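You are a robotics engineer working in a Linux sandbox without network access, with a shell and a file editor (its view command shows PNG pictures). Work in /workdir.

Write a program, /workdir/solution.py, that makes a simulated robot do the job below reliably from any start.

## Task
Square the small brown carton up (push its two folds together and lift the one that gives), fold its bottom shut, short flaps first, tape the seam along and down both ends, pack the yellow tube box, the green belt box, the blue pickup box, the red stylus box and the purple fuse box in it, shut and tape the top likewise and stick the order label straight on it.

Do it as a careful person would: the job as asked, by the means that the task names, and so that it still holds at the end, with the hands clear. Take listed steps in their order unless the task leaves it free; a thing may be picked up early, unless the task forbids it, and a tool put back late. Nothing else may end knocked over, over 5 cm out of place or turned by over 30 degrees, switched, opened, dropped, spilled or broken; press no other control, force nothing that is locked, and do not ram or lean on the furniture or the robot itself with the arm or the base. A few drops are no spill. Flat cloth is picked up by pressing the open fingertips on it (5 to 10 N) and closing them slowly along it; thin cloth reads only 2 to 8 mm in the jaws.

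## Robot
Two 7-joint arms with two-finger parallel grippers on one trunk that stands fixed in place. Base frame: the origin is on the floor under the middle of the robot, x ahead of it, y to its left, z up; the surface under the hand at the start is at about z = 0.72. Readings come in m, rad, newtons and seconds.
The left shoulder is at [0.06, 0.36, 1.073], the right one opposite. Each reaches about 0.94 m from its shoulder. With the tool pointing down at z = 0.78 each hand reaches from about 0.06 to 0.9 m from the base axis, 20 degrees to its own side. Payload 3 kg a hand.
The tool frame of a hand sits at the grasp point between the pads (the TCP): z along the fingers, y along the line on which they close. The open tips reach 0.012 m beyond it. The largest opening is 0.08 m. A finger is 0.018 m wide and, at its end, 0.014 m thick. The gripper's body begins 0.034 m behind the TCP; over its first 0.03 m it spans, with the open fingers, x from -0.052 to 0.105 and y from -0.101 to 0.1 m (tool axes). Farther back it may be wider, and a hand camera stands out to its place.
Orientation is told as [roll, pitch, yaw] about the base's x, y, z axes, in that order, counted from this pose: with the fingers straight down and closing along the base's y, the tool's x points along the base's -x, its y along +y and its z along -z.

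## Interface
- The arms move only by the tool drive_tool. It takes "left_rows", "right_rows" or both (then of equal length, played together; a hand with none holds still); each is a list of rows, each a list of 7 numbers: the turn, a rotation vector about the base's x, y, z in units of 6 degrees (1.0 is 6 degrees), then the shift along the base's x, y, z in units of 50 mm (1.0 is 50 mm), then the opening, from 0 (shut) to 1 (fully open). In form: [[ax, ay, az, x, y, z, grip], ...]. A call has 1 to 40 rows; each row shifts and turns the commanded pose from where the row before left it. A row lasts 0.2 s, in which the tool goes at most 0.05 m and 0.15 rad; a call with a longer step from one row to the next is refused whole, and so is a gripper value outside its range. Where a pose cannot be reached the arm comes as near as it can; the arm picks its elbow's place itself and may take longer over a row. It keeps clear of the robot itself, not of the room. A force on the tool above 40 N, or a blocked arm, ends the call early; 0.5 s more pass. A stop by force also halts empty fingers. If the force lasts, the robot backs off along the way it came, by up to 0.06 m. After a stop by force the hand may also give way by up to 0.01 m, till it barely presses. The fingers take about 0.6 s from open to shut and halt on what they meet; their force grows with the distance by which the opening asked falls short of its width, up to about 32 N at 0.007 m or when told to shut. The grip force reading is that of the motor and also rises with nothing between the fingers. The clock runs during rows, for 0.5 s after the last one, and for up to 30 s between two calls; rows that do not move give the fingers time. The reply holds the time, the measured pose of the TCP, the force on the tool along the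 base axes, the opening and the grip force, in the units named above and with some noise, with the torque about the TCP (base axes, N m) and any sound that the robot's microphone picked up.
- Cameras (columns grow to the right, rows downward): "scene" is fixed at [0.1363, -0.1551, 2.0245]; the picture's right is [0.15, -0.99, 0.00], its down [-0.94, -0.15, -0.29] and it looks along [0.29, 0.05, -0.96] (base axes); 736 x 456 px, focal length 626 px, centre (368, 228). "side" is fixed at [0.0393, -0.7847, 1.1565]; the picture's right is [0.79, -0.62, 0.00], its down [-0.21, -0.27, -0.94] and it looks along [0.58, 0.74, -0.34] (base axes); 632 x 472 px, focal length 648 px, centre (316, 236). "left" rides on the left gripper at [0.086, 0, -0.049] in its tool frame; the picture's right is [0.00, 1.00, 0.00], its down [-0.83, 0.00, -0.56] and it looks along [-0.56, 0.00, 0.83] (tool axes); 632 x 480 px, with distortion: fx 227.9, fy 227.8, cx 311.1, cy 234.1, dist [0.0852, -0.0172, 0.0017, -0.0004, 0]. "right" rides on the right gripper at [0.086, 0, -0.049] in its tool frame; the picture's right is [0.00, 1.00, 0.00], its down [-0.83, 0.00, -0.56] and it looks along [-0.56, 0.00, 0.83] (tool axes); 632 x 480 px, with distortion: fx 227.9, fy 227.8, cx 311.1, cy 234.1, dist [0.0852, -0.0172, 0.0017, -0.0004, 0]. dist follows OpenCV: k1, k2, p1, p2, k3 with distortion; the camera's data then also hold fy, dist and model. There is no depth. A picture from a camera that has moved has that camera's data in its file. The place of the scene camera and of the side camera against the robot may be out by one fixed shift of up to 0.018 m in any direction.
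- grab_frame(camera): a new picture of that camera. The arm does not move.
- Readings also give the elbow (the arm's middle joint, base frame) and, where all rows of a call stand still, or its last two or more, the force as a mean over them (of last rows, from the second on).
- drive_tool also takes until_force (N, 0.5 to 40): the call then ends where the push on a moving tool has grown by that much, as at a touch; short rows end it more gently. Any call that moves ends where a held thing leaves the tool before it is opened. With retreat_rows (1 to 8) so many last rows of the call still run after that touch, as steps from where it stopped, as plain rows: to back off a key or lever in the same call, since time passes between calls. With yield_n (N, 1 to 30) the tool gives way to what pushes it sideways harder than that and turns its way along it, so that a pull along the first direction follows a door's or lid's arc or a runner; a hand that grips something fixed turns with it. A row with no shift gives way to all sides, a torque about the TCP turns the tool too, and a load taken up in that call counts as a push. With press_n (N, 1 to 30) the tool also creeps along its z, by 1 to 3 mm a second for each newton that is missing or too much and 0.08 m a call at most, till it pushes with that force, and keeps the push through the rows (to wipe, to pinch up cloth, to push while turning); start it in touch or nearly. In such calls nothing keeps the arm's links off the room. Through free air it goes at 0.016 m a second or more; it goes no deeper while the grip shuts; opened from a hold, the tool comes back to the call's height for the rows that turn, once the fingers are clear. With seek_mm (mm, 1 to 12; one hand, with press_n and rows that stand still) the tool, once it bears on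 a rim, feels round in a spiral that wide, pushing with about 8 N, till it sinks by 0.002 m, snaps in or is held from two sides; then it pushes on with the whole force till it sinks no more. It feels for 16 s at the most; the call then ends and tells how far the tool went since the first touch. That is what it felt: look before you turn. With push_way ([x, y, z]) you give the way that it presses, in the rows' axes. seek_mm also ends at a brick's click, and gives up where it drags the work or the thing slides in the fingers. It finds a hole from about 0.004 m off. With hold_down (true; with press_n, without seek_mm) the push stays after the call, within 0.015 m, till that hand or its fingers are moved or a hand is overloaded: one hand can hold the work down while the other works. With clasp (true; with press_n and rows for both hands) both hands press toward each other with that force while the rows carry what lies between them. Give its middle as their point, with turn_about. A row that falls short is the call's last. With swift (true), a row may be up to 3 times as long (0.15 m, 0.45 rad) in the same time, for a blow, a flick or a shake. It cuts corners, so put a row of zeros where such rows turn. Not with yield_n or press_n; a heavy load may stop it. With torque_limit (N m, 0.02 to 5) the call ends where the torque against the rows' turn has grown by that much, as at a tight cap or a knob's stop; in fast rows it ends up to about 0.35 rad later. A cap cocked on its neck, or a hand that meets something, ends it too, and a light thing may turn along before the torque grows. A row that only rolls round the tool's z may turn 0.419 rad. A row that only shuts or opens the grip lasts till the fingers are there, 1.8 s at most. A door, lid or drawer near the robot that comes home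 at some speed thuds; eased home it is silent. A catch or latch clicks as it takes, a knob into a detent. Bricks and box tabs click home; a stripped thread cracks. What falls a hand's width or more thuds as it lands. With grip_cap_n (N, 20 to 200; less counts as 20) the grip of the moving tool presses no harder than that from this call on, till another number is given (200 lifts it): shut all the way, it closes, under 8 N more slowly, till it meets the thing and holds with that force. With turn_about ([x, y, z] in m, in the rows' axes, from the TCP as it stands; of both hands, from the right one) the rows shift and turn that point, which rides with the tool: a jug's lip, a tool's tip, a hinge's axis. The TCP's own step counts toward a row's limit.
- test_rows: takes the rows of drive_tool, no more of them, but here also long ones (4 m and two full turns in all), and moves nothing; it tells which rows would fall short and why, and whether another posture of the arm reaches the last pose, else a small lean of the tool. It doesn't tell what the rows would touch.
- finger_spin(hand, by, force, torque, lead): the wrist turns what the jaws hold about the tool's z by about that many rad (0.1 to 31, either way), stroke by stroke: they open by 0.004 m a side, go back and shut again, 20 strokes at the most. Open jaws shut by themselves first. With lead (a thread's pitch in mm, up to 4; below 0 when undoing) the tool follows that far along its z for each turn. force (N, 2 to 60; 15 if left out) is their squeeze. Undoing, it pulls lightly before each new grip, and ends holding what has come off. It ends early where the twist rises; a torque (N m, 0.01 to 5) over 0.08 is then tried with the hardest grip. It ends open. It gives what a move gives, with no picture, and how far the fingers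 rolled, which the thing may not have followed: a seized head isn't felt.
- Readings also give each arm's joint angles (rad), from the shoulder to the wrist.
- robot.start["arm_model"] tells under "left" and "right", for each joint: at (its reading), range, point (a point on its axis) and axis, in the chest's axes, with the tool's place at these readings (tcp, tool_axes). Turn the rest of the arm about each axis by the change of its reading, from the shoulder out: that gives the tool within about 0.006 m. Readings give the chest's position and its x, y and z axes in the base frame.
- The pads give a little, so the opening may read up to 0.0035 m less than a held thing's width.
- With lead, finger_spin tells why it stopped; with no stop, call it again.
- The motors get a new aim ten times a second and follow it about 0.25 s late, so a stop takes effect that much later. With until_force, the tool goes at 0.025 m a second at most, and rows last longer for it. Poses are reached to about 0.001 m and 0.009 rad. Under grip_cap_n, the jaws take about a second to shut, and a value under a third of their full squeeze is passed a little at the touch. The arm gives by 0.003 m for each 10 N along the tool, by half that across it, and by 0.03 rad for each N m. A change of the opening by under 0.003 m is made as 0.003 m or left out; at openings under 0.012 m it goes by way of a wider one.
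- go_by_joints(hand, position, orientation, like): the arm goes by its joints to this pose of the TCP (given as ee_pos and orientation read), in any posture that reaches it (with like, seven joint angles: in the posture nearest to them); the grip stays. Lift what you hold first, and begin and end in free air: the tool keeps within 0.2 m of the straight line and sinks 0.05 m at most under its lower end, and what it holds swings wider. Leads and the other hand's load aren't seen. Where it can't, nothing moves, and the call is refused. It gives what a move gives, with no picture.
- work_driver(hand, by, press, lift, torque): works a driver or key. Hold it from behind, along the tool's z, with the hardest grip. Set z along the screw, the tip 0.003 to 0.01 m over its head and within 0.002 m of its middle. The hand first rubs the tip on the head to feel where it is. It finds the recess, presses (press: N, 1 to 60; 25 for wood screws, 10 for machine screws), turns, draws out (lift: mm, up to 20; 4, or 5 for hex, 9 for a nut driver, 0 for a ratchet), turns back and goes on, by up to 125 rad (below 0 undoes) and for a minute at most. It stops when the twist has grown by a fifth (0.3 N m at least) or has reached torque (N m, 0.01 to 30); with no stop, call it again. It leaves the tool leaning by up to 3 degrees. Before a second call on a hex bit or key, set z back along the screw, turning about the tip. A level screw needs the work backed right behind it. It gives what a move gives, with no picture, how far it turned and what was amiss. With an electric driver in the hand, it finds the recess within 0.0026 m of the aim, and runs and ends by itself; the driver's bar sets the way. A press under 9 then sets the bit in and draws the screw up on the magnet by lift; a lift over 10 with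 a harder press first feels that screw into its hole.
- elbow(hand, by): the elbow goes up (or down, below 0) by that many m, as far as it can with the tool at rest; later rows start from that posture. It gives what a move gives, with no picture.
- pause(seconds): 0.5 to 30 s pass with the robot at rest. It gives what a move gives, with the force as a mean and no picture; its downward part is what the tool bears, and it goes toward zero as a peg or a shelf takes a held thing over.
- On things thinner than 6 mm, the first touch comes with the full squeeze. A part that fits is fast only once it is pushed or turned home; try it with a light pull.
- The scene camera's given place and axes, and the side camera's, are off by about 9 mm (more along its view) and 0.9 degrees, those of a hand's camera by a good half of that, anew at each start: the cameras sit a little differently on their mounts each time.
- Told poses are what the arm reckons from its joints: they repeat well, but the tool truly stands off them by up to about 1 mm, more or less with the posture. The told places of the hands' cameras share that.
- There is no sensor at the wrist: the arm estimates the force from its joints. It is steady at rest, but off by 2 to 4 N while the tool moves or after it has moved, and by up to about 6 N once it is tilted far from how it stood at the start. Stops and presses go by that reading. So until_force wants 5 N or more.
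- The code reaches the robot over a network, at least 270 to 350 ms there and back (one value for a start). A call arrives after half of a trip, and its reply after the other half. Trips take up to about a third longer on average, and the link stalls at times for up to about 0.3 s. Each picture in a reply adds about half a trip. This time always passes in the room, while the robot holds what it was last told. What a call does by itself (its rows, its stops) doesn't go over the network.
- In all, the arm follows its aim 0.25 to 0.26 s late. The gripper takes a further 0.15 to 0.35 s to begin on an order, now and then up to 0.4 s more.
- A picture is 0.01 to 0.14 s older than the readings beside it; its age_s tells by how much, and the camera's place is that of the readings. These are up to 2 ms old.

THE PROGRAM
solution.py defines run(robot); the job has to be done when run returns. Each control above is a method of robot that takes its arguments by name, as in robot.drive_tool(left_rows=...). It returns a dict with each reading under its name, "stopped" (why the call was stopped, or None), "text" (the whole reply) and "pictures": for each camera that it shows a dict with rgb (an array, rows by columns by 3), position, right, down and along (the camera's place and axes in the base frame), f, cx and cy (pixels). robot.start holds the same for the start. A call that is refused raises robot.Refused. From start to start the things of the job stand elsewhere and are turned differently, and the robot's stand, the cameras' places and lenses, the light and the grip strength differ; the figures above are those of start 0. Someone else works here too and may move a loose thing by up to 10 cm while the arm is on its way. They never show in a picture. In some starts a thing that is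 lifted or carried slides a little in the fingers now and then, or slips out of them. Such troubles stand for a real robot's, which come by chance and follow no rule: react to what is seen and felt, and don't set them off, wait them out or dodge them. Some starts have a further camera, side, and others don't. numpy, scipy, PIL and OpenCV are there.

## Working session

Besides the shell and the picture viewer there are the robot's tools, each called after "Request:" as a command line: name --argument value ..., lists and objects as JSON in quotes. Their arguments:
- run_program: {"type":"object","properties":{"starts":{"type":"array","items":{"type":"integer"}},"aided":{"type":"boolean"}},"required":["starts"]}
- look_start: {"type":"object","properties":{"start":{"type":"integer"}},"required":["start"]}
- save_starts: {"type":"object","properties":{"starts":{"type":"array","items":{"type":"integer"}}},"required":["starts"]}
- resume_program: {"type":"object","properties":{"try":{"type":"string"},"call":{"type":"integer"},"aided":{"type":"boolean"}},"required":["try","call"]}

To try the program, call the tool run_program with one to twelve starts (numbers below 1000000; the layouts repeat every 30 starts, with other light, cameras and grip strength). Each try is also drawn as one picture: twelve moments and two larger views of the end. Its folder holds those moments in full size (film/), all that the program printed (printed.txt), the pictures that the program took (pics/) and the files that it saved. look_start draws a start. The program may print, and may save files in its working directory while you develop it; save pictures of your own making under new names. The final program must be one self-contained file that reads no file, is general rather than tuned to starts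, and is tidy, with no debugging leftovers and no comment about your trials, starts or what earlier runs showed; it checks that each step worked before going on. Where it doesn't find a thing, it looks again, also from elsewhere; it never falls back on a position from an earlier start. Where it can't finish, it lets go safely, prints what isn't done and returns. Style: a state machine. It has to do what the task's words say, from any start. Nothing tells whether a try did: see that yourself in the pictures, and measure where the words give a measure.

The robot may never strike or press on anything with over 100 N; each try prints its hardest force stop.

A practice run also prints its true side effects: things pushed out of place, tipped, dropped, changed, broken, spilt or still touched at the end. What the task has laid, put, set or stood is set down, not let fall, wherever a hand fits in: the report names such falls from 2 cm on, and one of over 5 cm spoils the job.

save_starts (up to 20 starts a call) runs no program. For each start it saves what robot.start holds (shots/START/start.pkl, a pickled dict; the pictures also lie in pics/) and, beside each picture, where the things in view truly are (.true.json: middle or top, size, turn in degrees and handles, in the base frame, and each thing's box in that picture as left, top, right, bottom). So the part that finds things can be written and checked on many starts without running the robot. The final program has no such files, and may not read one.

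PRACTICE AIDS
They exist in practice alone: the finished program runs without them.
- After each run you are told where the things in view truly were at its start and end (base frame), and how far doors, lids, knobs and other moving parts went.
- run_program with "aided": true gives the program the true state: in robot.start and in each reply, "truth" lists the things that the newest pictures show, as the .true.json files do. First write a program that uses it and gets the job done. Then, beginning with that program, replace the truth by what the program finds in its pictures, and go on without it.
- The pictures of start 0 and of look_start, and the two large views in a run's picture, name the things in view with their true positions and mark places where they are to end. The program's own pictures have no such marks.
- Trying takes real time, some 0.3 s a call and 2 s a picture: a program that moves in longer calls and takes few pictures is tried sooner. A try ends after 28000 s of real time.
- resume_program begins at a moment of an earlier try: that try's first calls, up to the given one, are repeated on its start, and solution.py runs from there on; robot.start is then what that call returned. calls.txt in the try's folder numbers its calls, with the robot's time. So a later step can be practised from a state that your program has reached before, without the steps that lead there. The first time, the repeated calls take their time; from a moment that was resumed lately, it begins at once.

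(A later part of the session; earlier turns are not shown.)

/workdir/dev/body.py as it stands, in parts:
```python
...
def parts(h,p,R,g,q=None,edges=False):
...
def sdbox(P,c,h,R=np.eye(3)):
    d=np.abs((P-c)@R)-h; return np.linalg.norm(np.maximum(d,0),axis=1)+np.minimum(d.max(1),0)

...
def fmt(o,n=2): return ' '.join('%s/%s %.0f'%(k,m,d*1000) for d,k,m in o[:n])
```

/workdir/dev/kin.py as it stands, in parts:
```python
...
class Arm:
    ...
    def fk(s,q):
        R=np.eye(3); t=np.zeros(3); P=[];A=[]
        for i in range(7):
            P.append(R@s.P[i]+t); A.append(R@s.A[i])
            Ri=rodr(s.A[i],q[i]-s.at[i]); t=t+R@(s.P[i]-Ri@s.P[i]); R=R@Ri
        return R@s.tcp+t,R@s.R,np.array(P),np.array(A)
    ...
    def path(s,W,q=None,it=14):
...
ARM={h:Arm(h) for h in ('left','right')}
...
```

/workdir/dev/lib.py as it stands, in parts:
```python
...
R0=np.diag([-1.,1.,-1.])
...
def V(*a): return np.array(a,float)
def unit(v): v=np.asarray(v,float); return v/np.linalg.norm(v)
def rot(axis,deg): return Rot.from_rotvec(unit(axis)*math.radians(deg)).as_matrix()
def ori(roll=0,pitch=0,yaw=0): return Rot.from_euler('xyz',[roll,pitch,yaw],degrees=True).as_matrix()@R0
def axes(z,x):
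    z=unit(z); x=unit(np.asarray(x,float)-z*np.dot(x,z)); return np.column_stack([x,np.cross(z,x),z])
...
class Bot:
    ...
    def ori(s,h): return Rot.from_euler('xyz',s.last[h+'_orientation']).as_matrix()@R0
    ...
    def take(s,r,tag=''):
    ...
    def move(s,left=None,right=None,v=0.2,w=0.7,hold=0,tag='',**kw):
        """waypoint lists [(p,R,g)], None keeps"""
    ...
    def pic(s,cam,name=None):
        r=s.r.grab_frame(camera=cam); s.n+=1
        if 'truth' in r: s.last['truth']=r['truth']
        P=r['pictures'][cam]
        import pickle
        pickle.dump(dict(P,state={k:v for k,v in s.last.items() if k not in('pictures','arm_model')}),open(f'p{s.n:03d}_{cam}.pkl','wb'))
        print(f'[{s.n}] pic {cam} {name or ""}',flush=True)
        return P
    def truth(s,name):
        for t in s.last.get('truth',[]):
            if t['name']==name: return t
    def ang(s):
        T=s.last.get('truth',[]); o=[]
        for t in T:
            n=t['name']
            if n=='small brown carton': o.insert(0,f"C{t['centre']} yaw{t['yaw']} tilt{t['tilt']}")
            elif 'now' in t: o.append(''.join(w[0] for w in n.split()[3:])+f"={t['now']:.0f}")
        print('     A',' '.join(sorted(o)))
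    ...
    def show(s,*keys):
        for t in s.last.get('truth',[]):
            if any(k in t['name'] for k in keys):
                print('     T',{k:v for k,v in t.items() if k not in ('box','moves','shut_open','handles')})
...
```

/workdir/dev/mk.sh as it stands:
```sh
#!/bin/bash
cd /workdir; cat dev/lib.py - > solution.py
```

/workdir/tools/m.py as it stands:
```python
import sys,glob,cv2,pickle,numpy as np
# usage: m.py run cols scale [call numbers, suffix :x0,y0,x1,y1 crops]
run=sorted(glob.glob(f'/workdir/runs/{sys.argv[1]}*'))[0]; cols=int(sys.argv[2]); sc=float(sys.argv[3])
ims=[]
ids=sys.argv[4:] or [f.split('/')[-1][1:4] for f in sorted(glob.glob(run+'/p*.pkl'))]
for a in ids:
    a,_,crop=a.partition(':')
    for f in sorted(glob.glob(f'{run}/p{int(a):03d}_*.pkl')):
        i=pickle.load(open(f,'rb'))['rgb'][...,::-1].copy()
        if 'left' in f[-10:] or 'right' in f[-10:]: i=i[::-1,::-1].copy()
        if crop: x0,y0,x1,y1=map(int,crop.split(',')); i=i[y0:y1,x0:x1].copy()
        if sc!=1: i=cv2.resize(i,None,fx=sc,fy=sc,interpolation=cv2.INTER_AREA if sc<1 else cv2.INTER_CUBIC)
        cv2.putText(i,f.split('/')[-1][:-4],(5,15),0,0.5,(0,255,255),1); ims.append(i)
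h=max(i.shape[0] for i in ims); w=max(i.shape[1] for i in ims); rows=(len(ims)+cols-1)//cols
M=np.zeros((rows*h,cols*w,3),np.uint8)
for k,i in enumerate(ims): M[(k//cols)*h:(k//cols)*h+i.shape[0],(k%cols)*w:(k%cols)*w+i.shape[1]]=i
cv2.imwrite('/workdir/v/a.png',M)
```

View /workdir/v/a.png

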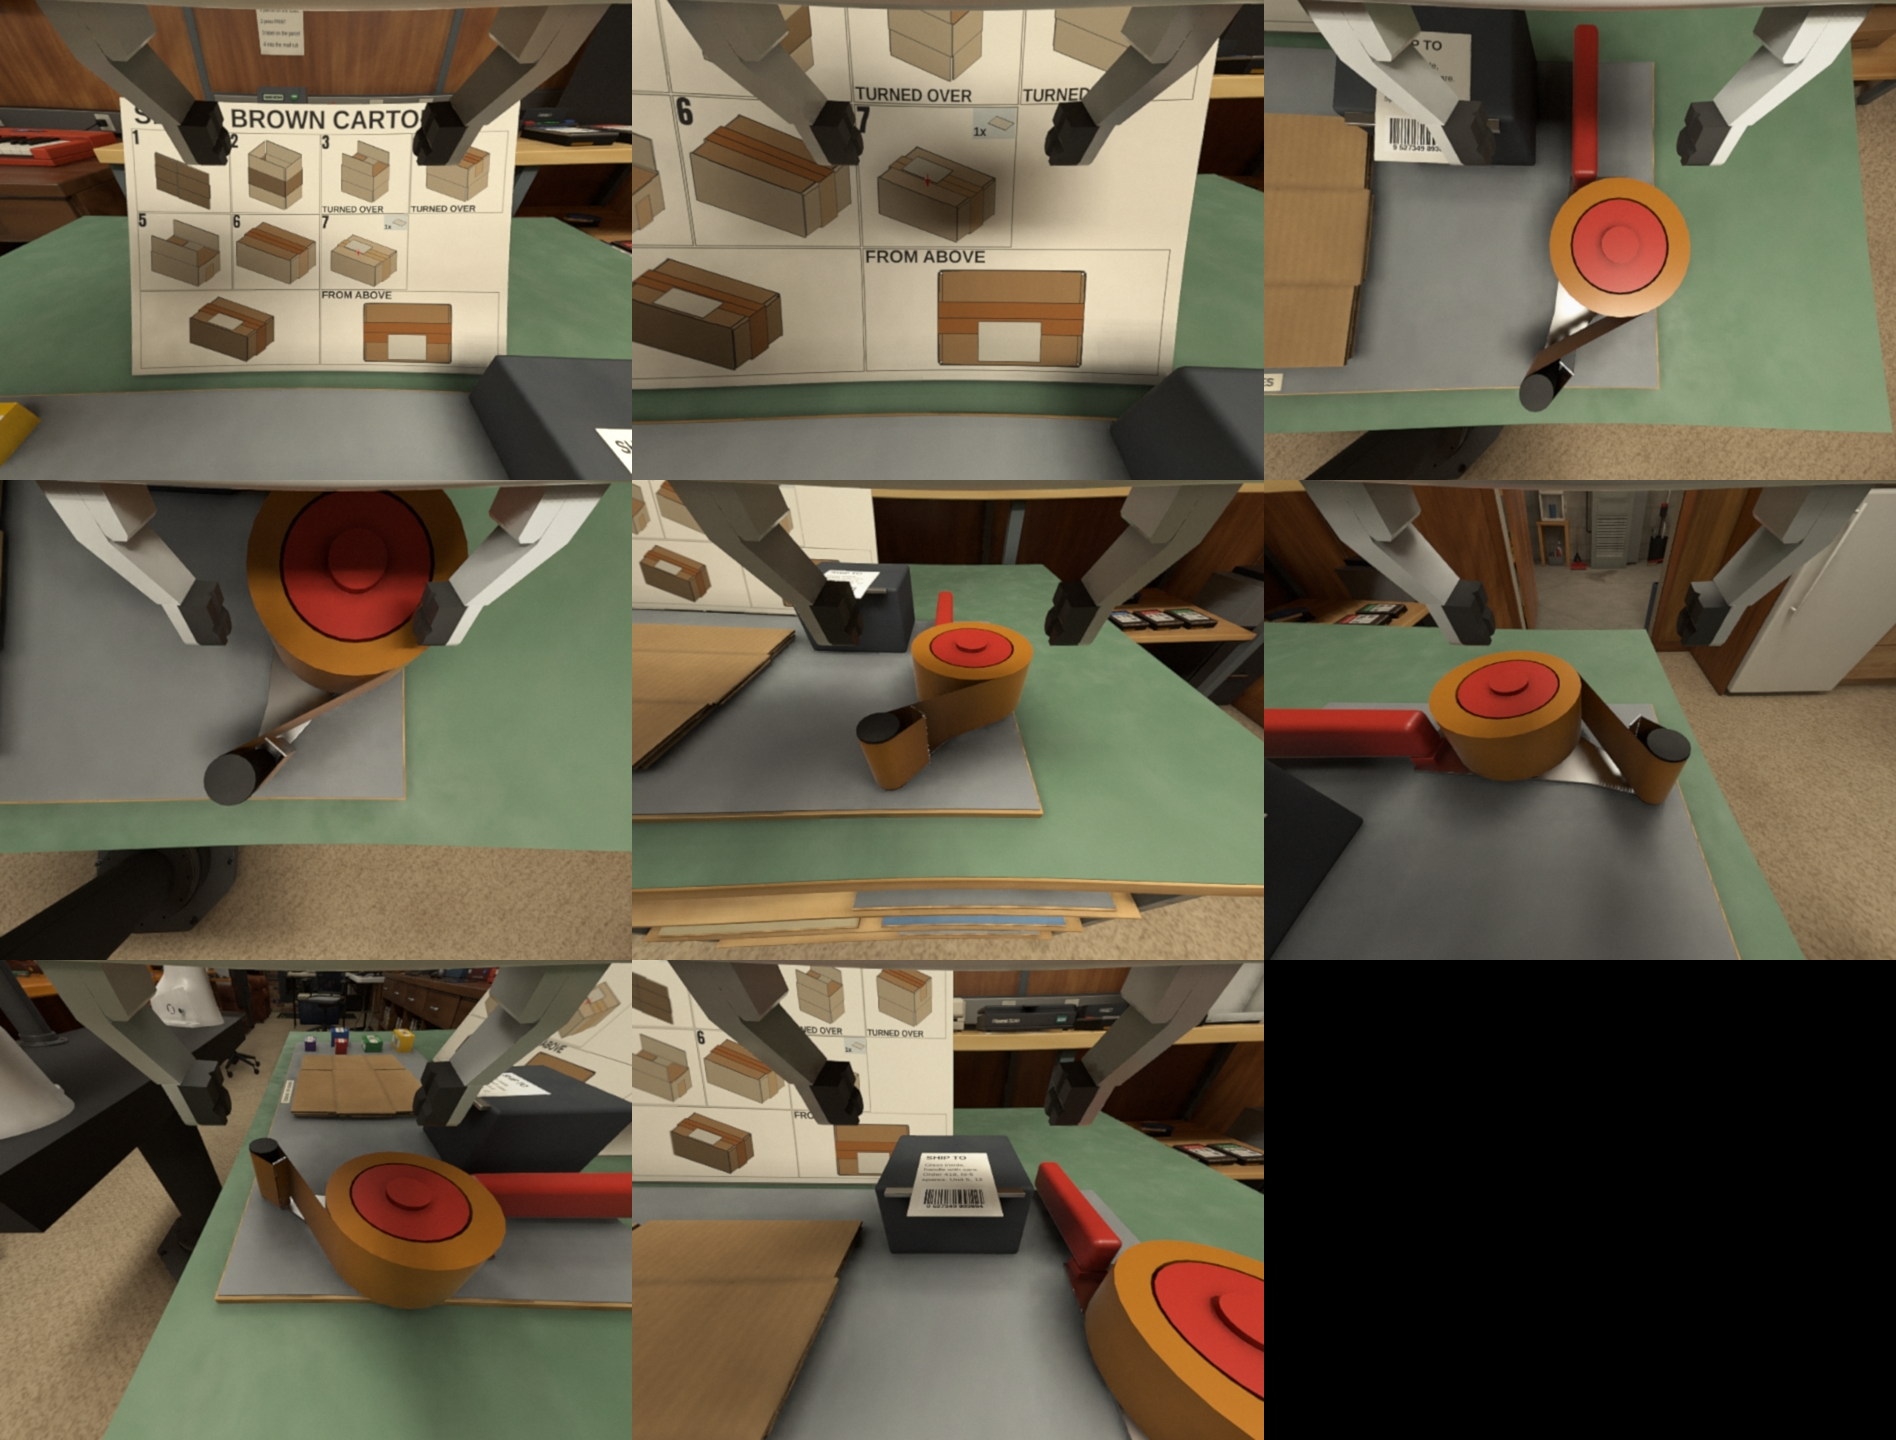

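```bash
cd /workdir; cat k; nproc; cat > /tmp/t.py <<'E'
from body import *
from multiprocessing import Pool
def f(a):
    h,az,cam=a; out=[]
    for B in [(0.46,-0.2),(0.46,0),(0.55,-0.1),(0.66,-0.2),(0.66,0)]:
        c=V(B[0]-0.025,B[1]+0.02,0.801); s=1 if h=='right' else -1
        z=V(math.cos(math.radians(az)),s*math.sin(math.radians(az)),0)
        R=axes(z,np.cross(Z,z)*cam); p=c+V(-0.095,0,0.069)
        R1=rot(Y,90)@R
        W=[(c+V(0.03,0,0.25),R1),(c+V(-0.05,0,0.2),rot(Y,45)@R),(p-z*0.05,R),(p,R),(p+V(0,0,0.04),R),(c+V(-0.05,0,0.2),rot(Y,45)@R),(c+V(0.03,0,0.135),R1)]
        o=ARM[h].path(W); e=max(x[1] for x in o[1:]); m=min(x[2] for x in o[1:])
        _,_,P,A=ARM[h].fk(o[2][0])
        out.append('e%.3f m%.2f j%d'%(e,*m))
    return h,az,cam,out
with Pool(4) as P:
    for r in P.map(f,[(h,az,cam) for h in('left','right') for az in(0,20,35,50) for cam in(1,-1)]): print(r)
E
time ./k /tmp/t.py
```

```text
#!/bin/bash
PYTHONPATH=/workdir/dev:/workdir:$PYTHONPATH exec python3 "$@"
2
('left', 0, 1, ['e0.000 m0.95 j4', 'e0.000 m0.33 j4', 'e0.000 m0.71 j4', 'e0.008 m0.30 j4', 'e0.000 m0.61 j5'])
('left', 0, -1, ['e0.329 m0.00 j1', 'e0.420 m0.00 j2', 'e0.293 m0.00 j1', 'e0.236 m0.00 j2', 'e0.013 m0.00 j6'])
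('left', 20, 1, ['e0.000 m0.74 j4', 'e0.050 m0.00 j2', 'e0.000 m0.49 j5', 'e0.186 m0.00 j2', 'e0.300 m0.00 j2'])
('left', 20, -1, ['e0.282 m0.00 j6', 'e0.505 m0.00 j5', 'e0.153 m0.00 j6', 'e0.055 m0.00 j6', 'e0.634 m0.00 j6'])
('left', 35, 1, ['e0.069 m0.00 j6', 'e0.292 m0.00 j2', 'e0.744 m0.00 j6', 'e0.235 m0.00 j2', 'e0.294 m0.00 j5'])
('left', 35, -1, ['e0.310 m0.00 j6', 'e0.291 m0.00 j2', 'e0.279 m0.00 j2', 'e0.569 m0.00 j6', 'e0.376 m0.00 j5'])
('left', 50, 1, ['e0.236 m0.00 j1', 'e0.411 m0.00 j4', 'e0.333 m0.00 j5', 'e0.398 m0.00 j6', 'e0.236 m0.00 j5'])
('left', 50, -1, ['e0.334 m0.00 j5', 'e0.104 m0.00 j5', 'e0.091 m0.00 j5', 'e0.239 m0.00 j5', 'e0.000 m0.17 j5'])
('right', 0, 1, ['e0.160 m0.00 j4', 'e0.428 m0.00 j2', 'e0.166 m0.00 j2', 'e0.818 m0.00 j2', 'e0.000 m0.01 j7'])
('right', 0, -1, ['e0.242 m0.00 j4', 'e0.000 m0.45 j4', 'e0.000 m0.29 j4', 'e0.000 m0.27 j5', 'e0.000 m0.69 j5'])
('right', 20, 1, ['e0.172 m0.00 j2', 'e0.183 m0.00 j2', 'e0.597 m0.00 j4', 'e0.393 m0.00 j5', 'e0.494 m0.00 j6'])
('right', 20, -1, ['e0.413 m0.00 j1', 'e0.091 m0.00 j2', 'e0.505 m0.00 j2', 'e0.378 m0.00 j5', 'e0.173 m0.00 j2'])
('right', 35, 1, ['e1.305 m0.00 j2', 'e0.281 m0.00 j2', 'e0.156 m0.00 j5', 'e0.000 m0.16 j5', 'e0.400 m0.00 j5'])
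('right', 35, -1, ['e0.878 m0.00 j3', 'e0.283 m0.00 j2', 'e0.405 m0.00 j5', 'e0.303 m0.00 j5', 'e0.577 m0.00 j2'])
('right', 50, 1, ['e0.204 m0.00 j4', 'e0.153 m0.00 j5', 'e0.000 m0.12 j4', 'e0.000 m0.37 j4', 'e0.000 m0.10 j5'])
('right', 50, -1, ['e0.358 m0.00 j4', 'e0.408 m0.00 j5', 'e0.344 m0.00 j7', 'e0.283 m0.00 j7', 'e0.224 m0.00 j5'])
real	0m5.297s
user	0m9.622s
sys	0m0.130s
```

```bash
cd /workdir; tail -5 runs/020_start0/calls.txt; tail -12 runs/020_start0/printed.txt | cut -c1-250; dev/mk.sh <<'E'
def run(robot):
    b=Bot(robot); b.g['left']=0.6; b.g['right']=0; b.q=True
    b.ang(); b.show('back bottom','back wall')
    t=b.truth('small brown carton back bottom flap'); pv=V(*t['pivot'])
    R=axes(X,Y); p=pv+V(-0.048,0,0)
    b.move(left=[(V(0.42,-0.1,1.04),ori(yaw=-90),0.6),(V(0.36,p[1],0.95),rot(Y,45)@R),(p-X*0.05,R),(p,R)],right=[(V(0.5,-0.45,1.05),ori(),0)],v=[0.2,0.2,0.2,0.08],tag='left'); b.ang()
    b.move(left=(None,None,0),hold=4,tag='left'); b.ang(); b.pic('side')
    off=p-V(pv[0]+0.043,pv[1]+0.006,0.801)
    def at(c,a): return (c+rot(Y,a)@off,rot(Y,a)@R)
    c=p-off
    b.move(left=[at(c+V(0,0,0.04),0)],v=0.1,tag='left',hold=2); b.ang(); b.pic('side')
    b.move(left=[at(V(0.5,c[1],0.88),20),at(V(0.49,c[1],0.89),45)],v=0.15,w=0.5,tag='left'); b.ang()
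    b.move(left=[at(V(0.49,c[1],0.88),70),at(V(0.49,c[1],0.865),90)],v=0.15,w=0.5,hold=2,tag='left'); b.ang(); b.pic('side')
    b.move(left=[at(V(0.49,c[1],0.8415),90)],v=0.05,hold=2,tag='left'); b.ang()
    b.move(left=(None,None,0.5),hold=3,tag='left'); b.ang()
    b.move(left=(b.p['left']+Z*0.08,),tag='left'); b.ang(); b.pic('side'); b.pic('scene'); b.show('carton')
E
```

```text
16 33.0 s drive_tool
17 36.3 s drive_tool
18 38.9 s drive_tool
19 47.2 s drive_tool
20 49.8 s drive_tool
[3] right right rows=12 real=19.5 t=36.3 stop=None 
     r p=[0.5286, -0.092, 0.8527] e=[0.6 0.2 1.3] er=[-0.  -0.3 -0.2] F=[3.1, 3.7, 4.1] T=[-0.18, 0.09, 0.12] w=0.08 gf=0.1
     A C[0.528, -0.18, 0.732] yaw-91.0 tilt0 bbf=0 btf=0 bw=50 fbf=0 ftf=0 lbf=0 ltf=0 lw=130 rw=130
[4] right right rows=9 real=13.8 t=38.9 stop=None 
     r p=[0.5274, -0.1794, 0.9041] e=[-0.6 -0.4  0.1] er=[-0.1 -0.2 -0.1] F=[0.9, 2.57, -1.06] T=[-0.33, 0.08, 0.07] w=0.08 gf=0.1
     A C[0.528, -0.18, 0.732] yaw-91.0 tilt0 bbf=0 btf=0 bw=96 lbf=0 ltf=0 lw=84 rbf=-0 rtf=-0 rw=84
[5] right right rows=37 real=41.6 t=47.2 stop=None 
     r p=[0.5284, -0.0917, 0.8523] e=[0.4 0.5 0.9] er=[-0.  -0.3 -0.1] F=[1.18, 2.98, 2.69] T=[-0.25, -0.13, 0.17] w=0.08 gf=0.1
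     A C[0.527, -0.18, 0.732] yaw-91.0 tilt0 bbf=0 btf=0 bw=49 fbf=0 ftf=0 lbf=-0 ltf=-0 lw=131 rw=131
[6] right right rows=9 real=11.9 t=49.8 stop=None 
     r p=[0.5276, -0.1794, 0.9039] e=[-0.4 -0.4 -0.1] er=[-0.1 -0.2 -0.1] F=[-0.39, 1.42, 0.46] T=[-0.2, -0.16, -0.03] w=0.08 gf=0.1
     A C[0.527, -0.181, 0.732] yaw-90.0 tilt0 bbf=0 btf=0 bw=95 lbf=-0 ltf=-0 lw=85 rbf=-0 rtf=-0 rw=85
```

Request:
resume_program --try "runs/020_start0" --call 20 --aided true

```text
start 0: the program ran to its end; ended at 76 s after 13 calls; force stops 0; side effects: none; picture: runs/025_start0/film.png
truly, at the start (base frame, m): small brown carton middle [0.528, -0.084, 0.732], turned -90.0 degrees; yellow tube box middle [0.679, 0.102, 0.747], turned -90.0 degrees; small brown carton inside top [0.491, -0.084, 0.801], turned -90.0 degrees; green belt box middle [0.599, 0.103, 0.741], turned -90.0 degrees; blue pickup box middle [0.514, 0.148, 0.747], turned -90.0 degrees; red stylus box middle [0.513, 0.068, 0.743], turned -90.0 degrees; purple fuse box middle [0.434, 0.104, 0.741], turned -90.0 degrees; order label middle [0.614, -0.41, 0.805], turned -90.0 degrees; small brown carton back wall middle [0.527, -0.219, 0.74], turned to 178.0 degrees (shut 90.0, open 0.0); small brown carton back top flap middle [0.604, -0.22, 0.74], turned to 0.0 degrees (shut 90.0, open 0.0); small brown carton right wall middle [0.527, -0.252, 0.734], turned to 2.0 degrees (shut 90.0, open 0.0); small brown carton right top flap middle [0.6, -0.252, 0.734], turned to -0.0 degrees (shut 90.0, open 0.0); packing job board middle [0.552, -0.202, 0.725], turned -90.0 degrees; small brown carton back bottom flap middle [0.449, -0.219, 0.74], turned to 0.0 degrees (shut 90.0, open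 0.0); small brown carton right bottom flap middle [0.453, -0.251, 0.734], turned to -0.0 degrees (shut 90.0, open 0.0); label feeder middle [0.652, -0.41, 0.767], turned -90.0 degrees
truly, at the end (base frame, m): small brown carton middle [0.42, -0.181, 0.841], turned -90.0 degrees; yellow tube box middle [0.679, 0.102, 0.747], turned -90.0 degrees; small brown carton inside top [0.489, -0.181, 0.879], turned -90.0 degrees; green belt box middle [0.599, 0.103, 0.741], turned -90.0 degrees; blue pickup box middle [0.514, 0.148, 0.747], turned -90.0 degrees; red stylus box middle [0.513, 0.068, 0.743], turned -90.0 degrees; purple fuse box middle [0.434, 0.104, 0.741], turned -90.0 degrees; order label middle [0.614, -0.41, 0.805], turned -90.0 degrees; small brown carton back bottom flap middle [0.558, -0.193, 0.919], turned to 0.3 degrees (shut 90.0, open 0.0); small brown carton right bottom flap middle [0.489, -0.289, 0.915], turned to -0.0 degrees (shut 90.0, open 0.0); small brown carton left bottom flap middle [0.489, -0.085, 0.915], turned to -0.0 degrees (shut 90.0, open 0.0); small brown carton front bottom flap middle [0.42, -0.181, 0.919], turned to 0.4 degrees (shut 90.0, open 0.0); small brown carton back wall middle [0.558, -0.193, 0.841], turned to 94.9 degrees (shut 90.0, open 0.0); small brown carton right wall middle [0.489, -0.289, 0.841], turned to 85.1 degrees (shut 90.0, open 0.0); small brown carton left wall middle [0.489, -0.085, 0.841], turned to 85.1 degrees (shut 90.0, open 0.0); small brown carton back top flap middle [0.558, -0.193, 0.764], turned to -0.0 degrees (shut 90.0, open 0.0)
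truly, parts that move: small brown carton back wall turns from 90 (shut) to 0 (open) degrees: 178 at the start, 49.3 to 178 on the way, 94.9 at the end; small brown carton back top flap turns from 90 (shut) to 0 (open) degrees: 0 at the start, 0 to 0 on the way, -0 at the end; small brown carton right wall turns from 90 (shut) to 0 (open) degrees: 2 at the start, 2 to 130.7 on the way, 85.1 at the end; small brown carton right top flap turns from 90 (shut) to 0 (open) degrees: -0 at the start, -0 to -0 on the way, -0 at the end; small brown carton back bottom flap turns from 90 (shut) to 0 (open) degrees: 0 at the start, -1.5 to 0.4 on the way, 0.3 at the end; small brown carton right bottom flap turns from 90 (shut) to 0 (open) degrees: -0 at the start, -0 to -0 on the way, -0 at the end; small brown carton left wall turns from 90 (shut) to 0 (open) degrees: 83.2 at the start, 83.2 to 130.7 on the way, 85.1 at the end; small brown carton left bottom flap turns from 90 (shut) to 0 (open) degrees: 0 at the start, 0 to 0 on the way, -0 at the end
.558, -0.1926, 0.9344] e=[-1.  -0.6  1.9] er=[ 0.2 -0.2 -0.1] F=[0.36, -0.71, 2.29] T=[0.21, -0.14, 0.26] w=0.0032 gf=31.1 q=[0.436, 0.852, 0.595, 1.274, -0.485, 1.155, -0.506]
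     A C[0.42, -0.181, 0.842] yaw-90.0 tilt90 bbf=0 btf=-0 bw=95 fbf=0 lbf=-0 lw=85 rbf=-0 rw=85
[10] left left rows=4 real=12.2 t=73.8 stop=None 
     l p=[0.5581, -0.1926, 0.9334] e=[-0.9 -0.6  0.9] er=[ 0.2 -0.2 -0.1] F=[0.63, -0.16, 0.44] T=[0.03, -0.08, 0.33] w=0.0403 gf=0.2 q=[0.436, 0.853, 0.595, 1.276, -0.485, 1.154, -0.506]
     A C[0.42, -0.181, 0.841] yaw-90.0 tilt90 bbf=0 btf=-0 bw=95 fbf=0 lbf=-0 lw=85 rbf=-0 rw=85
[11] left left rows=2 real=3.1 t=75.0 stop=None 
     l p=[0.5574, -0.1923, 1.0134] e=[-1.6 -0.3  0.9] er=[ 0.2 -0.2 -0.1] F=[0.9, -0.3, 0.2] T=[0.05, -0.13, 0.24] w=0.0403 gf=0.1 q=[0.445, 0.778, 0.616, 1.189, -0.44, 1.302, -0.536]
     A C[0.42, -0.181, 0.841] yaw-90.0 tilt90 bbf=0 btf=-0 bw=95 fbf=0 lbf=-0 lw=85 rbf=-0 rw=85
[12] pic side 
[13] pic scene 
     T {'name': 'small brown carton', 'centre': [0.42, -0.181, 0.841], 'size': [0.2, 0.086, 0.004], 'yaw': -90.0, 'tilt': 90, 'foot_top_z': [0.798, 0.885]}
     T {'name': 'small brown carton inside', 'top': [0.489, -0.181, 0.879], 'size': [0.188, 0.123], 'yaw': -90.0}
     T {'name': 'small brown carton back bottom flap', 'centre': [0.558, -0.193, 0.919], 'axis': [0.0, -1.0, 0.0], 'pivot': [0.558, -0.193, 0.885], 'now': 0.3}
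     T {'name': 'small brown carton right bottom flap', 'centre': [0.489, -0.289, 0.915], 'axis': [-1.0, 0.09, 0.0], 'pivot': [0.489, -0.289, 0.881], 'now': -0.0}
     T {'name': 'small brown carton left bottom flap', 'centre': [0.489, -0.085, 0.915], 'axis': [1.0, -0.09, 0.0], 'pivot': [0.489, -0.085, 0.881], 'now': -0.0}
     T {'name': 'small brown carton front bottom flap', 'centre': [0.42, -0.181, 0.919], 'axis': [0.0, 1.0, 0.0], 'pivot': [0.42, -0.181, 0.885], 'now': 0.4}
     T {'name': 'small brown carton back wall', 'centre': [0.558, -0.193, 0.841], 'axis': [0.0, 0.0, 1.0], 'pivot': [0.556, -0.293, 0.841], 'now': 94.9}
     T {'name': 'small brown carton right wall', 'centre': [0.489, -0.289, 0.841], 'axis': [0.0, 0.0, 1.0], 'pivot': [0.421, -0.281, 0.841], 'now': 85.1}
     T {'name': 'small brown carton left wall', 'centre': [0.489, -0.085, 0.841], 'axis': [0.0, 0.0, 1.0], 'pivot': [0.556, -0.093, 0.841], 'now': 85.1}
     T {'name': 'small brown carton back top flap', 'centre': [0.558, -0.193, 0.764], 'axis': [0.0, 1.0, 0.0], 'pivot': [0.558, -0.193, 0.798], 'now': -0.0}
```

```bash
cd /workdir; head -32 runs/025_start0/printed.txt | cut -c1-250; python3 tools/m.py 025 3 0.9; tail -3 runs/025_start0/calls.txt
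```

```text
     A C[0.527, -0.181, 0.732] yaw-90.0 tilt0 bbf=0 btf=0 bw=95 lbf=-0 ltf=-0 lw=85 rtf=-0 rw=85
     T {'name': 'small brown carton back wall', 'centre': [0.527, -0.193, 0.87], 'axis': [-1.0, 0.01, 0.0], 'pivot': [0.526, -0.293, 0.868], 'now': 95.0}
     T {'name': 'small brown carton back bottom flap', 'centre': [0.449, -0.192, 0.87], 'axis': [-0.01, -1.0, 0.0], 'pivot': [0.484, -0.192, 0.87], 'now': 0.0}
[1] left left+right rows=39 real=27.2 t=58.4 stop=None 
     l p=[0.4346, -0.1923, 0.8709] e=[-1.4 -0.3  0.9] er=[-0.1  0.1  0.1] F=[3.8, -2.5, -1.1] T=[-0.22, -0.22, 0.34] w=0.0484 gf=0.0 q=[1.065, 0.778, 0.211, 1.873, -1.948, 1.525, 1.052]
     r p=[0.5, -0.4505, 1.0489] e=[ 0.  -0.5 -1.1] er=[0.  0.1 0. ] F=[0.8, 1.2, 0.2] T=[-0.21, -0.06, 0.08] w=0.0 gf=21.6 q=[-0.028, -0.271, -0.169, 2.424, -0.054, 0.988, -0.162]
     A C[0.527, -0.181, 0.732] yaw-90.0 tilt0 bbf=0 btf=0 bw=95 fbf=0 lbf=-0 lw=85 rbf=-0 rw=85
[2] left left rows=5 real=15.1 t=61.1 stop=None 
     l p=[0.4346, -0.1925, 0.8714] e=[-1.4 -0.5  1.4] er=[ 0.  -0.1  0.1] F=[4.79, -2.41, 0.69] T=[-0.16, 0.1, 0.27] w=0.0032 gf=31.8 q=[1.066, 0.778, 0.211, 1.873, -1.95, 1.529, 1.052]
     A C[0.526, -0.181, 0.733] yaw-91.0 tilt0 bbf=0 btf=0 bw=95 fbf=0 lbf=-0 lw=85 rbf=-0 rw=85
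[3] pic side 
[4] left left rows=4 real=11.7 t=63.2 stop=None 
     l p=[0.4352, -0.1923, 0.911] e=[-0.8 -0.3  1. ] er=[-0.1 -0.1 -0. ] F=[4.61, -2.7, -1.04] T=[-0.37, 0.03, 0.14] w=0.0032 gf=31.9 q=[1.058, 0.684, 0.218, 1.918, -1.934, 1.506, 1.011]
     A C[0.526, -0.181, 0.772] yaw-91.0 tilt1 bbf=0 btf=0 bw=95 fbf=0 lbf=-0 lw=85 rbf=-0 rw=85
[5] pic side 
[6] left left rows=9 real=13.8 t=66.4 stop=None 
     l p=[0.4732, -0.1926, 1.0042] e=[-1.2 -0.6  1.1] er=[-0.2 -0.4 -0.1] F=[2.1, -0.1, -1.1] T=[-0.08, 0.11, -0.06] w=0.0032 gf=32.0 q=[0.698, 0.398, 0.38, 1.857, -1.218, 0.859, 0.281]
     A C[0.441, -0.182, 0.841] yaw-90.0 tilt45 bbf=0 btf=0 bw=95 fbf=0 lbf=-0 lw=85 rbf=-0 rw=85
[7] left left rows=11 real=17.2 t=69.4 stop=None 
     l p=[0.5583, -0.1916, 0.9569] e=[-0.7  0.4  0.9] er=[-0.1 -0.2 -0. ] F=[-0.06, 0.23, -0.7] T=[-0.13, -0.18, 0.33] w=0.0032 gf=31.8 q=[0.429, 0.826, 0.609, 1.265, -0.473, 1.189, -0.513]
     A C[0.422, -0.18, 0.86] yaw-90.0 tilt88 bbf=-2 btf=0 bw=95 fbf=0 lbf=-0 lw=85 rbf=-0 rw=85
[8] pic side 
[9] left left rows=5 real=12.9 t=71.8 stop=None 
     l p=[0.558, -0.1926, 0.9344] e=[-1.  -0.6  1.9] er=[ 0.2 -0.2 -0.1] F=[0.36, -0.71, 2.29] T=[0.21, -0.14, 0.26] w=0.0032 gf=31.1 q=[0.436, 0.852, 0.595, 1.274, -0.485, 1.155, -0.506]
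     A C[0.42, -0.181, 0.842] yaw-90.0 tilt90 bbf=0 btf=-0 bw=95 fbf=0 lbf=-0 lw=85 rbf=-0 rw=85
[10] left left rows=4 real=12.2 t=73.8 stop=None 
     l p=[0.5581, -0.1926, 0.9334] e=[-0.9 -0.6  0.9] er=[ 0.2 -0.2 -0.1] F=[0.63, -0.16, 0.44] T=[0.03, -0.08, 0.33] w=0.0403 gf=0.2 q=[0.436, 0.853, 0.595, 1.276, -0.485, 1.154, -0.506]
     A C[0.42, -0.181, 0.841] yaw-90.0 tilt90 bbf=0 btf=-0 bw=95 fbf=0 lbf=-0 lw=85 rbf=-0 rw=85
[11] left left rows=2 real=3.1 t=75.0 stop=None 
     l p=[0.5574, -0.1923, 1.0134] e=[-1.6 -0.3  0.9] er=[ 0.2 -0.2 -0.1] F=[0.9, -0.3, 0.2] T=[0.05, -0.13, 0.24] w=0.0403 gf=0.1 q=[0.445, 0.778, 0.616, 1.189, -0.44, 1.302, -0.536]
     A C[0.42, -0.181, 0.841] yaw-90.0 tilt90 bbf=0 btf=-0 bw=95 fbf=0 lbf=-0 lw=85 rbf=-0 rw=85
[12] pic side 
31 75.0 s drive_tool
32 75.4 s grab_frame
33 76.0 s grab_frame
```

View /workdir/v/a.png

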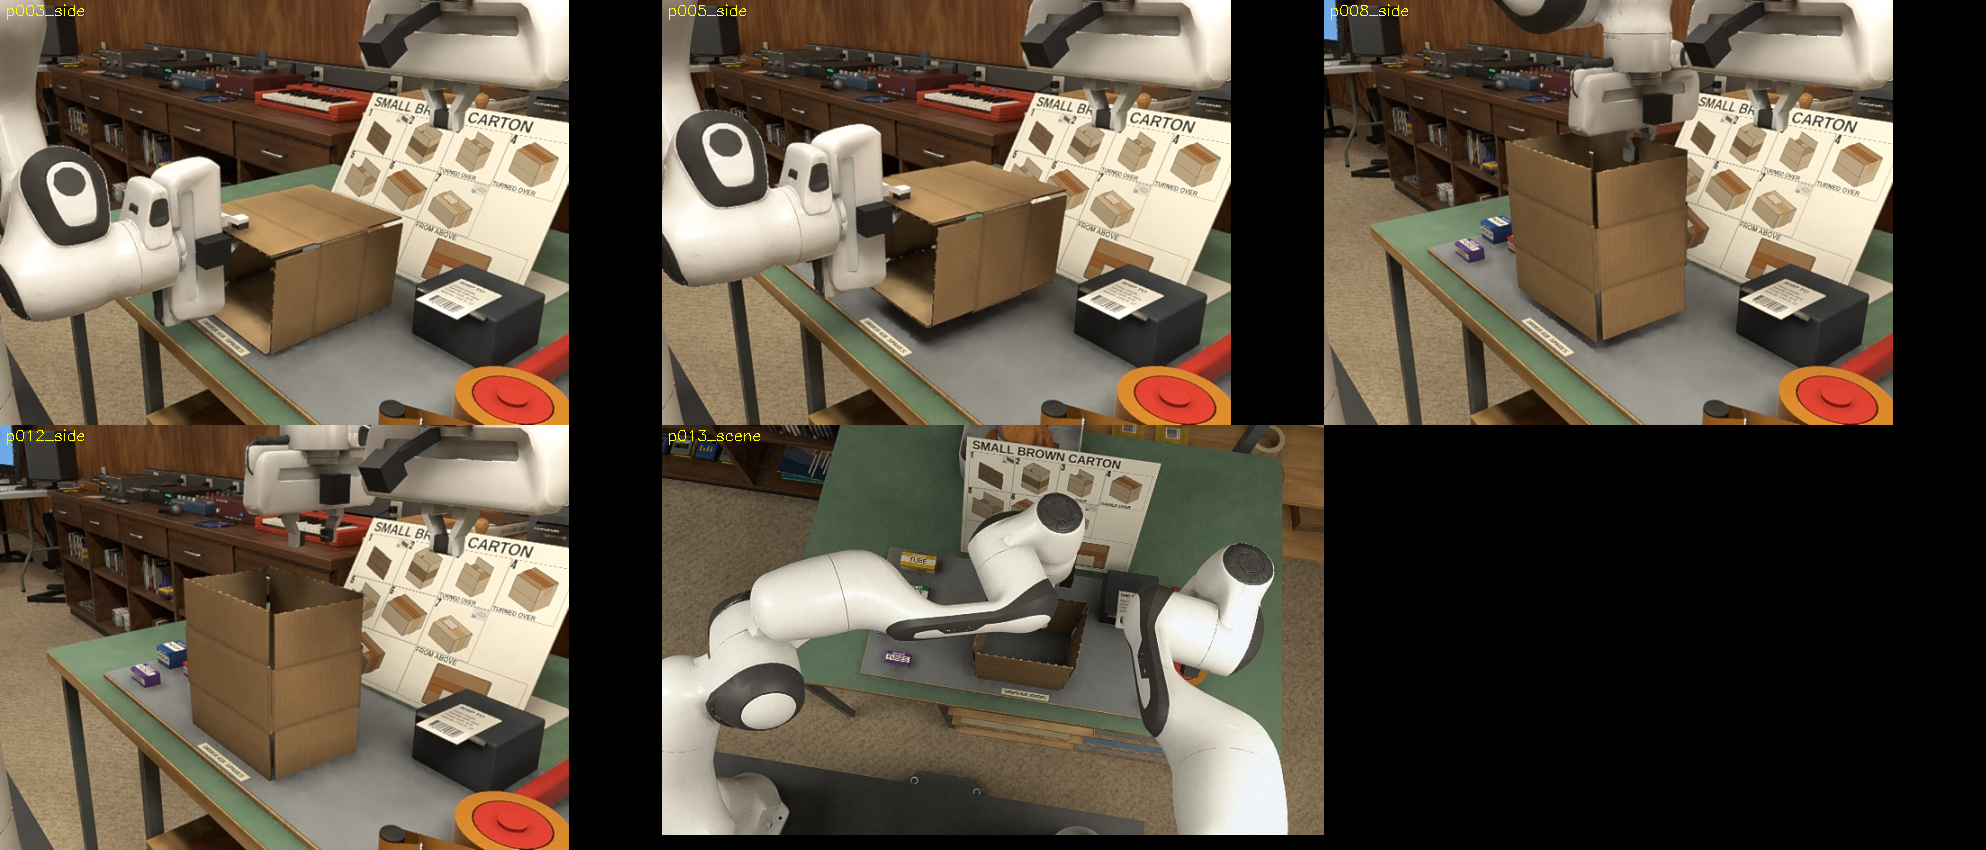

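```bash
cd /workdir; cat > /tmp/t.py <<'E'
from body import *
I=np.eye(3)
# carton frame: origin at middle, z=0 at short flap pivot
obs={'near':(V(-0.069,0,-0.005),V(0.002,0.1,0.077),I),'far':(V(0.069,0,-0.005),V(0.002,0.1,0.077),I),
 'rw':(V(0,-0.102,-0.04),V(0.069,0.002,0.042),I),'lw':(V(0,0.102,-0.005),V(0.069,0.002,0.073),I)}
for depth in (0.0,0.02,0.03,0.04):
  res=[]
  for pitch in range(-10,45,5):
    for roll in (-10,0,10,20):
      for yaw in (-20,-10,0,10,20):
        for dx in (-0.045,-0.03,-0.015,0,0.015,0.03):
          R=rot(Z,yaw)@rot(Y,pitch)@rot(X,-roll)@R0
          p=V(dx,-0.102+0.03,-depth)-R@V(0,0,0.012)
          o=[]
          for k,P in parts('right',p,R,0,edges=False).items():
              if k in('l6','fing'): continue
              for n,bx in obs.items(): o.append((sdbox(P,*bx).min(),k,n))
          o.sort(); res.append((o[0][0],pitch,roll,yaw,dx,fmt(o,3)))
  res.sort(reverse=True); print(depth); [print('  ',r[1:]) for r in res[:4]]
E
time ./k /tmp/t.py
```

```text
0.0
   (10, 0, 0, -0.03, 'body2/near 24 cam/near 24 body/near 24')
   (25, 0, 0, -0.045, 'body/near 22 block/rw 23 block/far 23')
   (10, -10, 0, -0.03, 'body2/near 22 body/near 24 cam/near 24')
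   (15, 0, 0, -0.03, 'cam/near 21 block/far 23 stalk/near 26')
0.02
   (15, 0, 0, -0.045, 'stalk/near 14 body/near 14 body2/near 14')
   (20, 10, 0, -0.045, 'body/near 12 stalk/near 13 body2/near 15')
   (25, 10, 0, -0.045, 'stalk/near 11 cam/near 14 body/near 15')
   (20, 0, 0, -0.045, 'block/rw 11 stalk/near 14 body/rw 14')
0.03
   (10, 0, 0, -0.045, 'stalk/near 6 body2/near 7 body/near 9')
   (15, 0, 0, -0.045, 'stalk/near 6 body/rw 8 block/rw 8')
   (15, 10, 0, -0.045, 'stalk/near 5 body/near 9 body2/near 9')
   (0, 0, 0, -0.03, 'stalk/near 5 body2/near 8 l7/near 11')
0.04
   (15, 0, 0, -0.045, 'body/rw 3 stalk/near 3 block/rw 8')
   (15, 10, 0, -0.045, 'body/rw 3 stalk/near 3 body/near 9')
   (20, 10, -10, -0.045, 'stalk/near 2 body/rw 3 block/rw 6')
   (15, 0, 0, -0.03, 'stalk/near 2 body/rw 3 block/rw 8')
real	0m13.990s
user	0m13.957s
sys	0m0.100s
```

```bash
cd /workdir; dev/mk.sh <<'E'
def run(robot):
    b=Bot(robot); b.g['left']=0.5; b.g['right']=0
    R=rot(Z,-5)@rot(Y,12)@R0; inw=unit(V(0.087,1,0)); H=V(0.459,-0.2864,0.881)
    def at(d,h): return (H+inw*d+Z*h-R@V(0,0,0.012),R,0)
    def arc(a,pre): a=math.radians(a); return at(0.068*math.sin(a)-0.006,0.068*math.cos(a)+0.002-pre)
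    b.move(left=(V(0.5,0.15,1.05),ori(yaw=-45)),right=at(-0.006,0.1),tag='right')
    b.move(right=at(-0.006,0.074),v=0.1,hold=2,tag='right')
    b.move(right=at(-0.006,0.066),v=0.03,hold=2,tag='right'); b.ang()
    for a in (5,15,30,45):
        b.move(right=arc(a,0.004),v=0.05,hold=2,tag='right'); b.ang()
    b.pic('side')
    for d,h in ((0.04,0.03),(0.035,0.002),(0.025,-0.015),(0.022,-0.033)):
        b.move(right=at(d,h),v=0.08,hold=2,tag='right'); b.ang()
    b.pic('right')
    b.move(right=at(0.022,0.1),v=0.15,hold=2,tag='right'); b.ang(); b.pic('right')
    b.take(robot.pause(seconds=3)); b.ang()
E
```

```text
(no output)
```

Request:
resume_program --try "runs/025_start0" --call 31 --aided true

```text
start 0: the program ran to its end; ended at 102 s after 16 calls; force stops 0; side effects: none; picture: runs/026_start0/film.png
truly, at the start (base frame, m): small brown carton middle [0.528, -0.084, 0.732], turned -90.0 degrees; yellow tube box middle [0.679, 0.102, 0.747], turned -90.0 degrees; small brown carton inside top [0.491, -0.084, 0.801], turned -90.0 degrees; green belt box middle [0.599, 0.103, 0.741], turned -90.0 degrees; blue pickup box middle [0.514, 0.148, 0.747], turned -90.0 degrees; red stylus box middle [0.513, 0.068, 0.743], turned -90.0 degrees; purple fuse box middle [0.434, 0.104, 0.741], turned -90.0 degrees; order label middle [0.614, -0.41, 0.805], turned -90.0 degrees; small brown carton back wall middle [0.527, -0.219, 0.74], turned to 178.0 degrees (shut 90.0, open 0.0); small brown carton back top flap middle [0.604, -0.22, 0.74], turned to 0.0 degrees (shut 90.0, open 0.0); small brown carton right wall middle [0.527, -0.252, 0.734], turned to 2.0 degrees (shut 90.0, open 0.0); small brown carton right top flap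 middle [0.6, -0.252, 0.734], turned to -0.0 degrees (shut 90.0, open 0.0); packing job board middle [0.552, -0.202, 0.725], turned -90.0 degrees; small brown carton back bottom flap middle [0.449, -0.219, 0.74], turned to 0.0 degrees (shut 90.0, open 0.0); small brown carton right bottom flap middle [0.453, -0.251, 0.734], turned to -0.0 degrees (shut 90.0, open 0.0); label feeder middle [0.652, -0.41, 0.767], turned -90.0 degrees
truly, at the end (base frame, m): small brown carton middle [0.429, -0.183, 0.841], turned -95.0 degrees; yellow tube box middle [0.679, 0.102, 0.747], turned -90.0 degrees; small brown carton inside top [0.498, -0.189, 0.879], turned -95.0 degrees; green belt box middle [0.599, 0.103, 0.741], turned -90.0 degrees; blue pickup box middle [0.514, 0.148, 0.747], turned -90.0 degrees; red stylus box middle [0.513, 0.068, 0.743], turned -90.0 degrees; purple fuse box middle [0.434, 0.104, 0.741], turned -90.0 degrees; order label middle [0.614, -0.41, 0.805], turned -90.0 degrees; small brown carton right bottom flap middle [0.493, -0.262, 0.893], turned to 68.3 degrees (shut 90.0, open 0.0); small brown carton front bottom flap middle [0.43, -0.183, 0.919], turned to 1.5 degrees (shut 90.0, open 0.0); small brown carton back bottom flap middle [0.568, -0.202, 0.919], turned to -1.5 degrees (shut 90.0, open 0.0); small brown carton right wall middle [0.489, -0.294, 0.841], turned to 86.8 degrees (shut 90.0, open 0.0); small brown carton back wall middle [0.567, -0.202, 0.841], turned to 93.2 degrees (shut 90.0, open 0.0); small brown carton left bottom flap middle [0.507, -0.091, 0.915], turned to -0.0 degrees (shut 90.0, open 0.0); small brown carton right top flap middle [0.489, -0.294, 0.768], turned to -0.0 degrees (shut 90.0, open 0.0); small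 brown carton left wall middle [0.507, -0.091, 0.841], turned to 86.8 degrees (shut 90.0, open 0.0)
truly, parts that move: small brown carton back wall turns from 90 (shut) to 0 (open) degrees: 178 at the start, 92.3 to 178 on the way, 93.2 at the end; small brown carton back top flap turns from 90 (shut) to 0 (open) degrees: 0 at the start, 0 to 2.3 on the way, 2.3 at the end; small brown carton right wall turns from 90 (shut) to 0 (open) degrees: 2 at the start, 2 to 87.7 on the way, 86.8 at the end; small brown carton right top flap turns from 90 (shut) to 0 (open) degrees: -0 at the start, -0 to -0 on the way, -0 at the end; small brown carton back bottom flap turns from 90 (shut) to 0 (open) degrees: 0 at the start, -1.5 to 0.4 on the way, -1.5 at the end; small brown carton right bottom flap turns from 90 (shut) to 0 (open) degrees: -0 at the start, -0 to 124.8 on the way, 68.3 at the end; small brown carton left wall turns from 90 (shut) to 0 (open) degrees: 85 at the start, 84.7 to 87.1 on the way, 86.8 at the end; small brown carton left top flap turns from 90 (shut) to 0 (open) degrees: -0 at the start, -0 to -0 on the way, -0 at the end
1, -0.181, 0.841] yaw-90.0 tilt90 bbf=0 bw=95 fbf=0 ftf=0 lbf=-0 rbf=5 rtf=-0 rw=85
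[5] right right rows=4 real=9.0 t=84.0 stop=None 
     r p=[0.4626, -0.2749, 0.96] e=[0.1 0.2 3.6] er=[-0.2 -0.5 -0.2] F=[0.82, -1.35, 7.82] T=[-0.06, -0.11, 0.11] w=0.0 gf=21.6
     A C[0.421, -0.181, 0.841] yaw-90.0 tilt90 bbf=0 bw=95 fbf=0 ftf=1 lbf=-0 rbf=15 rtf=-0 rw=85
[6] right right rows=4 real=7.8 t=85.7 stop=None 
     r p=[0.4641, -0.2578, 0.953] e=[0.2 0.9 3.4] er=[-0.  -0.4 -0.2] F=[1.73, 0.29, 5.53] T=[0.04, 0.04, 0.16] w=0.0 gf=21.8
     A C[0.421, -0.181, 0.841] yaw-90.0 tilt90 bbf=0 bw=95 fbf=0 lbf=-0 lw=85 rbf=31 rtf=-0 rw=85
[7] right right rows=4 real=7.5 t=87.3 stop=None 
     r p=[0.4652, -0.2435, 0.9423] e=[0.1 1.2 3.5] er=[-0.  -0.3 -0. ] F=[2.06, 3.36, 6.98] T=[-0.17, -0.01, 0.3] w=0.0 gf=22.0
     A C[0.42, -0.181, 0.841] yaw-90.0 tilt90 bbf=-1 bw=95 fbf=0 lbf=-0 lw=85 rbf=46 rtf=-0 rw=85
[8] pic side 
[9] right right rows=4 real=8.6 t=89.5 stop=None 
     r p=[0.4647, -0.2456, 0.9249] e=[-0.3  1.2  2.2] er=[-0.  -0.1  0.1] F=[1.2, 4.36, 3.28] T=[-0.37, 0.0, 0.36] w=0.0 gf=21.8
     A C[0.422, -0.192, 0.85] yaw-91.0 tilt90 bbf=-2 bw=94 fbf=0 ftf=1 lbf=-0 lw=86 rbf=69 rtf=-0 rw=86
[10] right right rows=4 real=8.3 t=91.1 stop=None 
     r p=[0.4639, -0.2515, 0.8956] e=[-0.6  0.2  0.9] er=[-0.1 -0.  -0.1] F=[2.54, 1.89, 1.79] T=[-0.08, 0.19, 0.21] w=0.0 gf=22.3
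     A C[0.421, -0.203, 0.857] yaw-92.0 tilt90 bbf=-2 bw=93 fbf=0 ftf=1 lbf=-0 lw=87 rbf=98 rtf=-0 rw=87
[11] right right rows=4 real=7.8 t=92.8 stop=None 
     r p=[0.4633, -0.2618, 0.8795] e=[-0.4 -0.1  1.8] er=[-0.2 -0.  -0.1] F=[1.17, 3.04, 2.85] T=[-0.39, 0.04, 0.35] w=0.0 gf=22.1
     A C[0.421, -0.212, 0.862] yaw-92.0 tilt89 bbf=-2 btf=1 bw=93 fbf=0 ftf=1 rbf=117 rtf=-0 rw=87
[12] right right rows=4 real=8.4 t=94.4 stop=None 
     r p=[0.4654, -0.2633, 0.8726] e=[ 2.   1.4 12.9] er=[-0.4  1.5 -0.4] F=[-0.35, 4.84, 30.53] T=[-0.52, 1.15, 0.0] w=0.0 gf=21.6
     A C[0.423, -0.213, 0.862] yaw-92.0 tilt89 bbf=-2 btf=2 bw=92 fbf=2 ftf=-0 rbf=125 rtf=-0 rw=88
[13] pic right 
[14] right right rows=7 real=11.5 t=97.1 stop=None 
     r p=[0.463, -0.2649, 0.993] e=[-0.4 -0.2  0.3] er=[-0.1 -0.  -0.1] F=[1.38, 0.89, 0.36] T=[-0.13, 0.15, 0.17] w=0.0 gf=21.7
     A C[0.429, -0.183, 0.841] yaw-95.0 tilt90 bbf=-2 bw=93 fbf=2 ftf=1 lbf=-0 lw=87 rbf=68 rtf=-0 rw=87
[15] pic right 
[16]  t=101.5 stop=None 
     A C[0.429, -0.183, 0.841] yaw-95.0 tilt90 bbf=-2 bw=93 fbf=2 lbf=-0 lw=87 rbf=68 rtf=-0 rw=87
```

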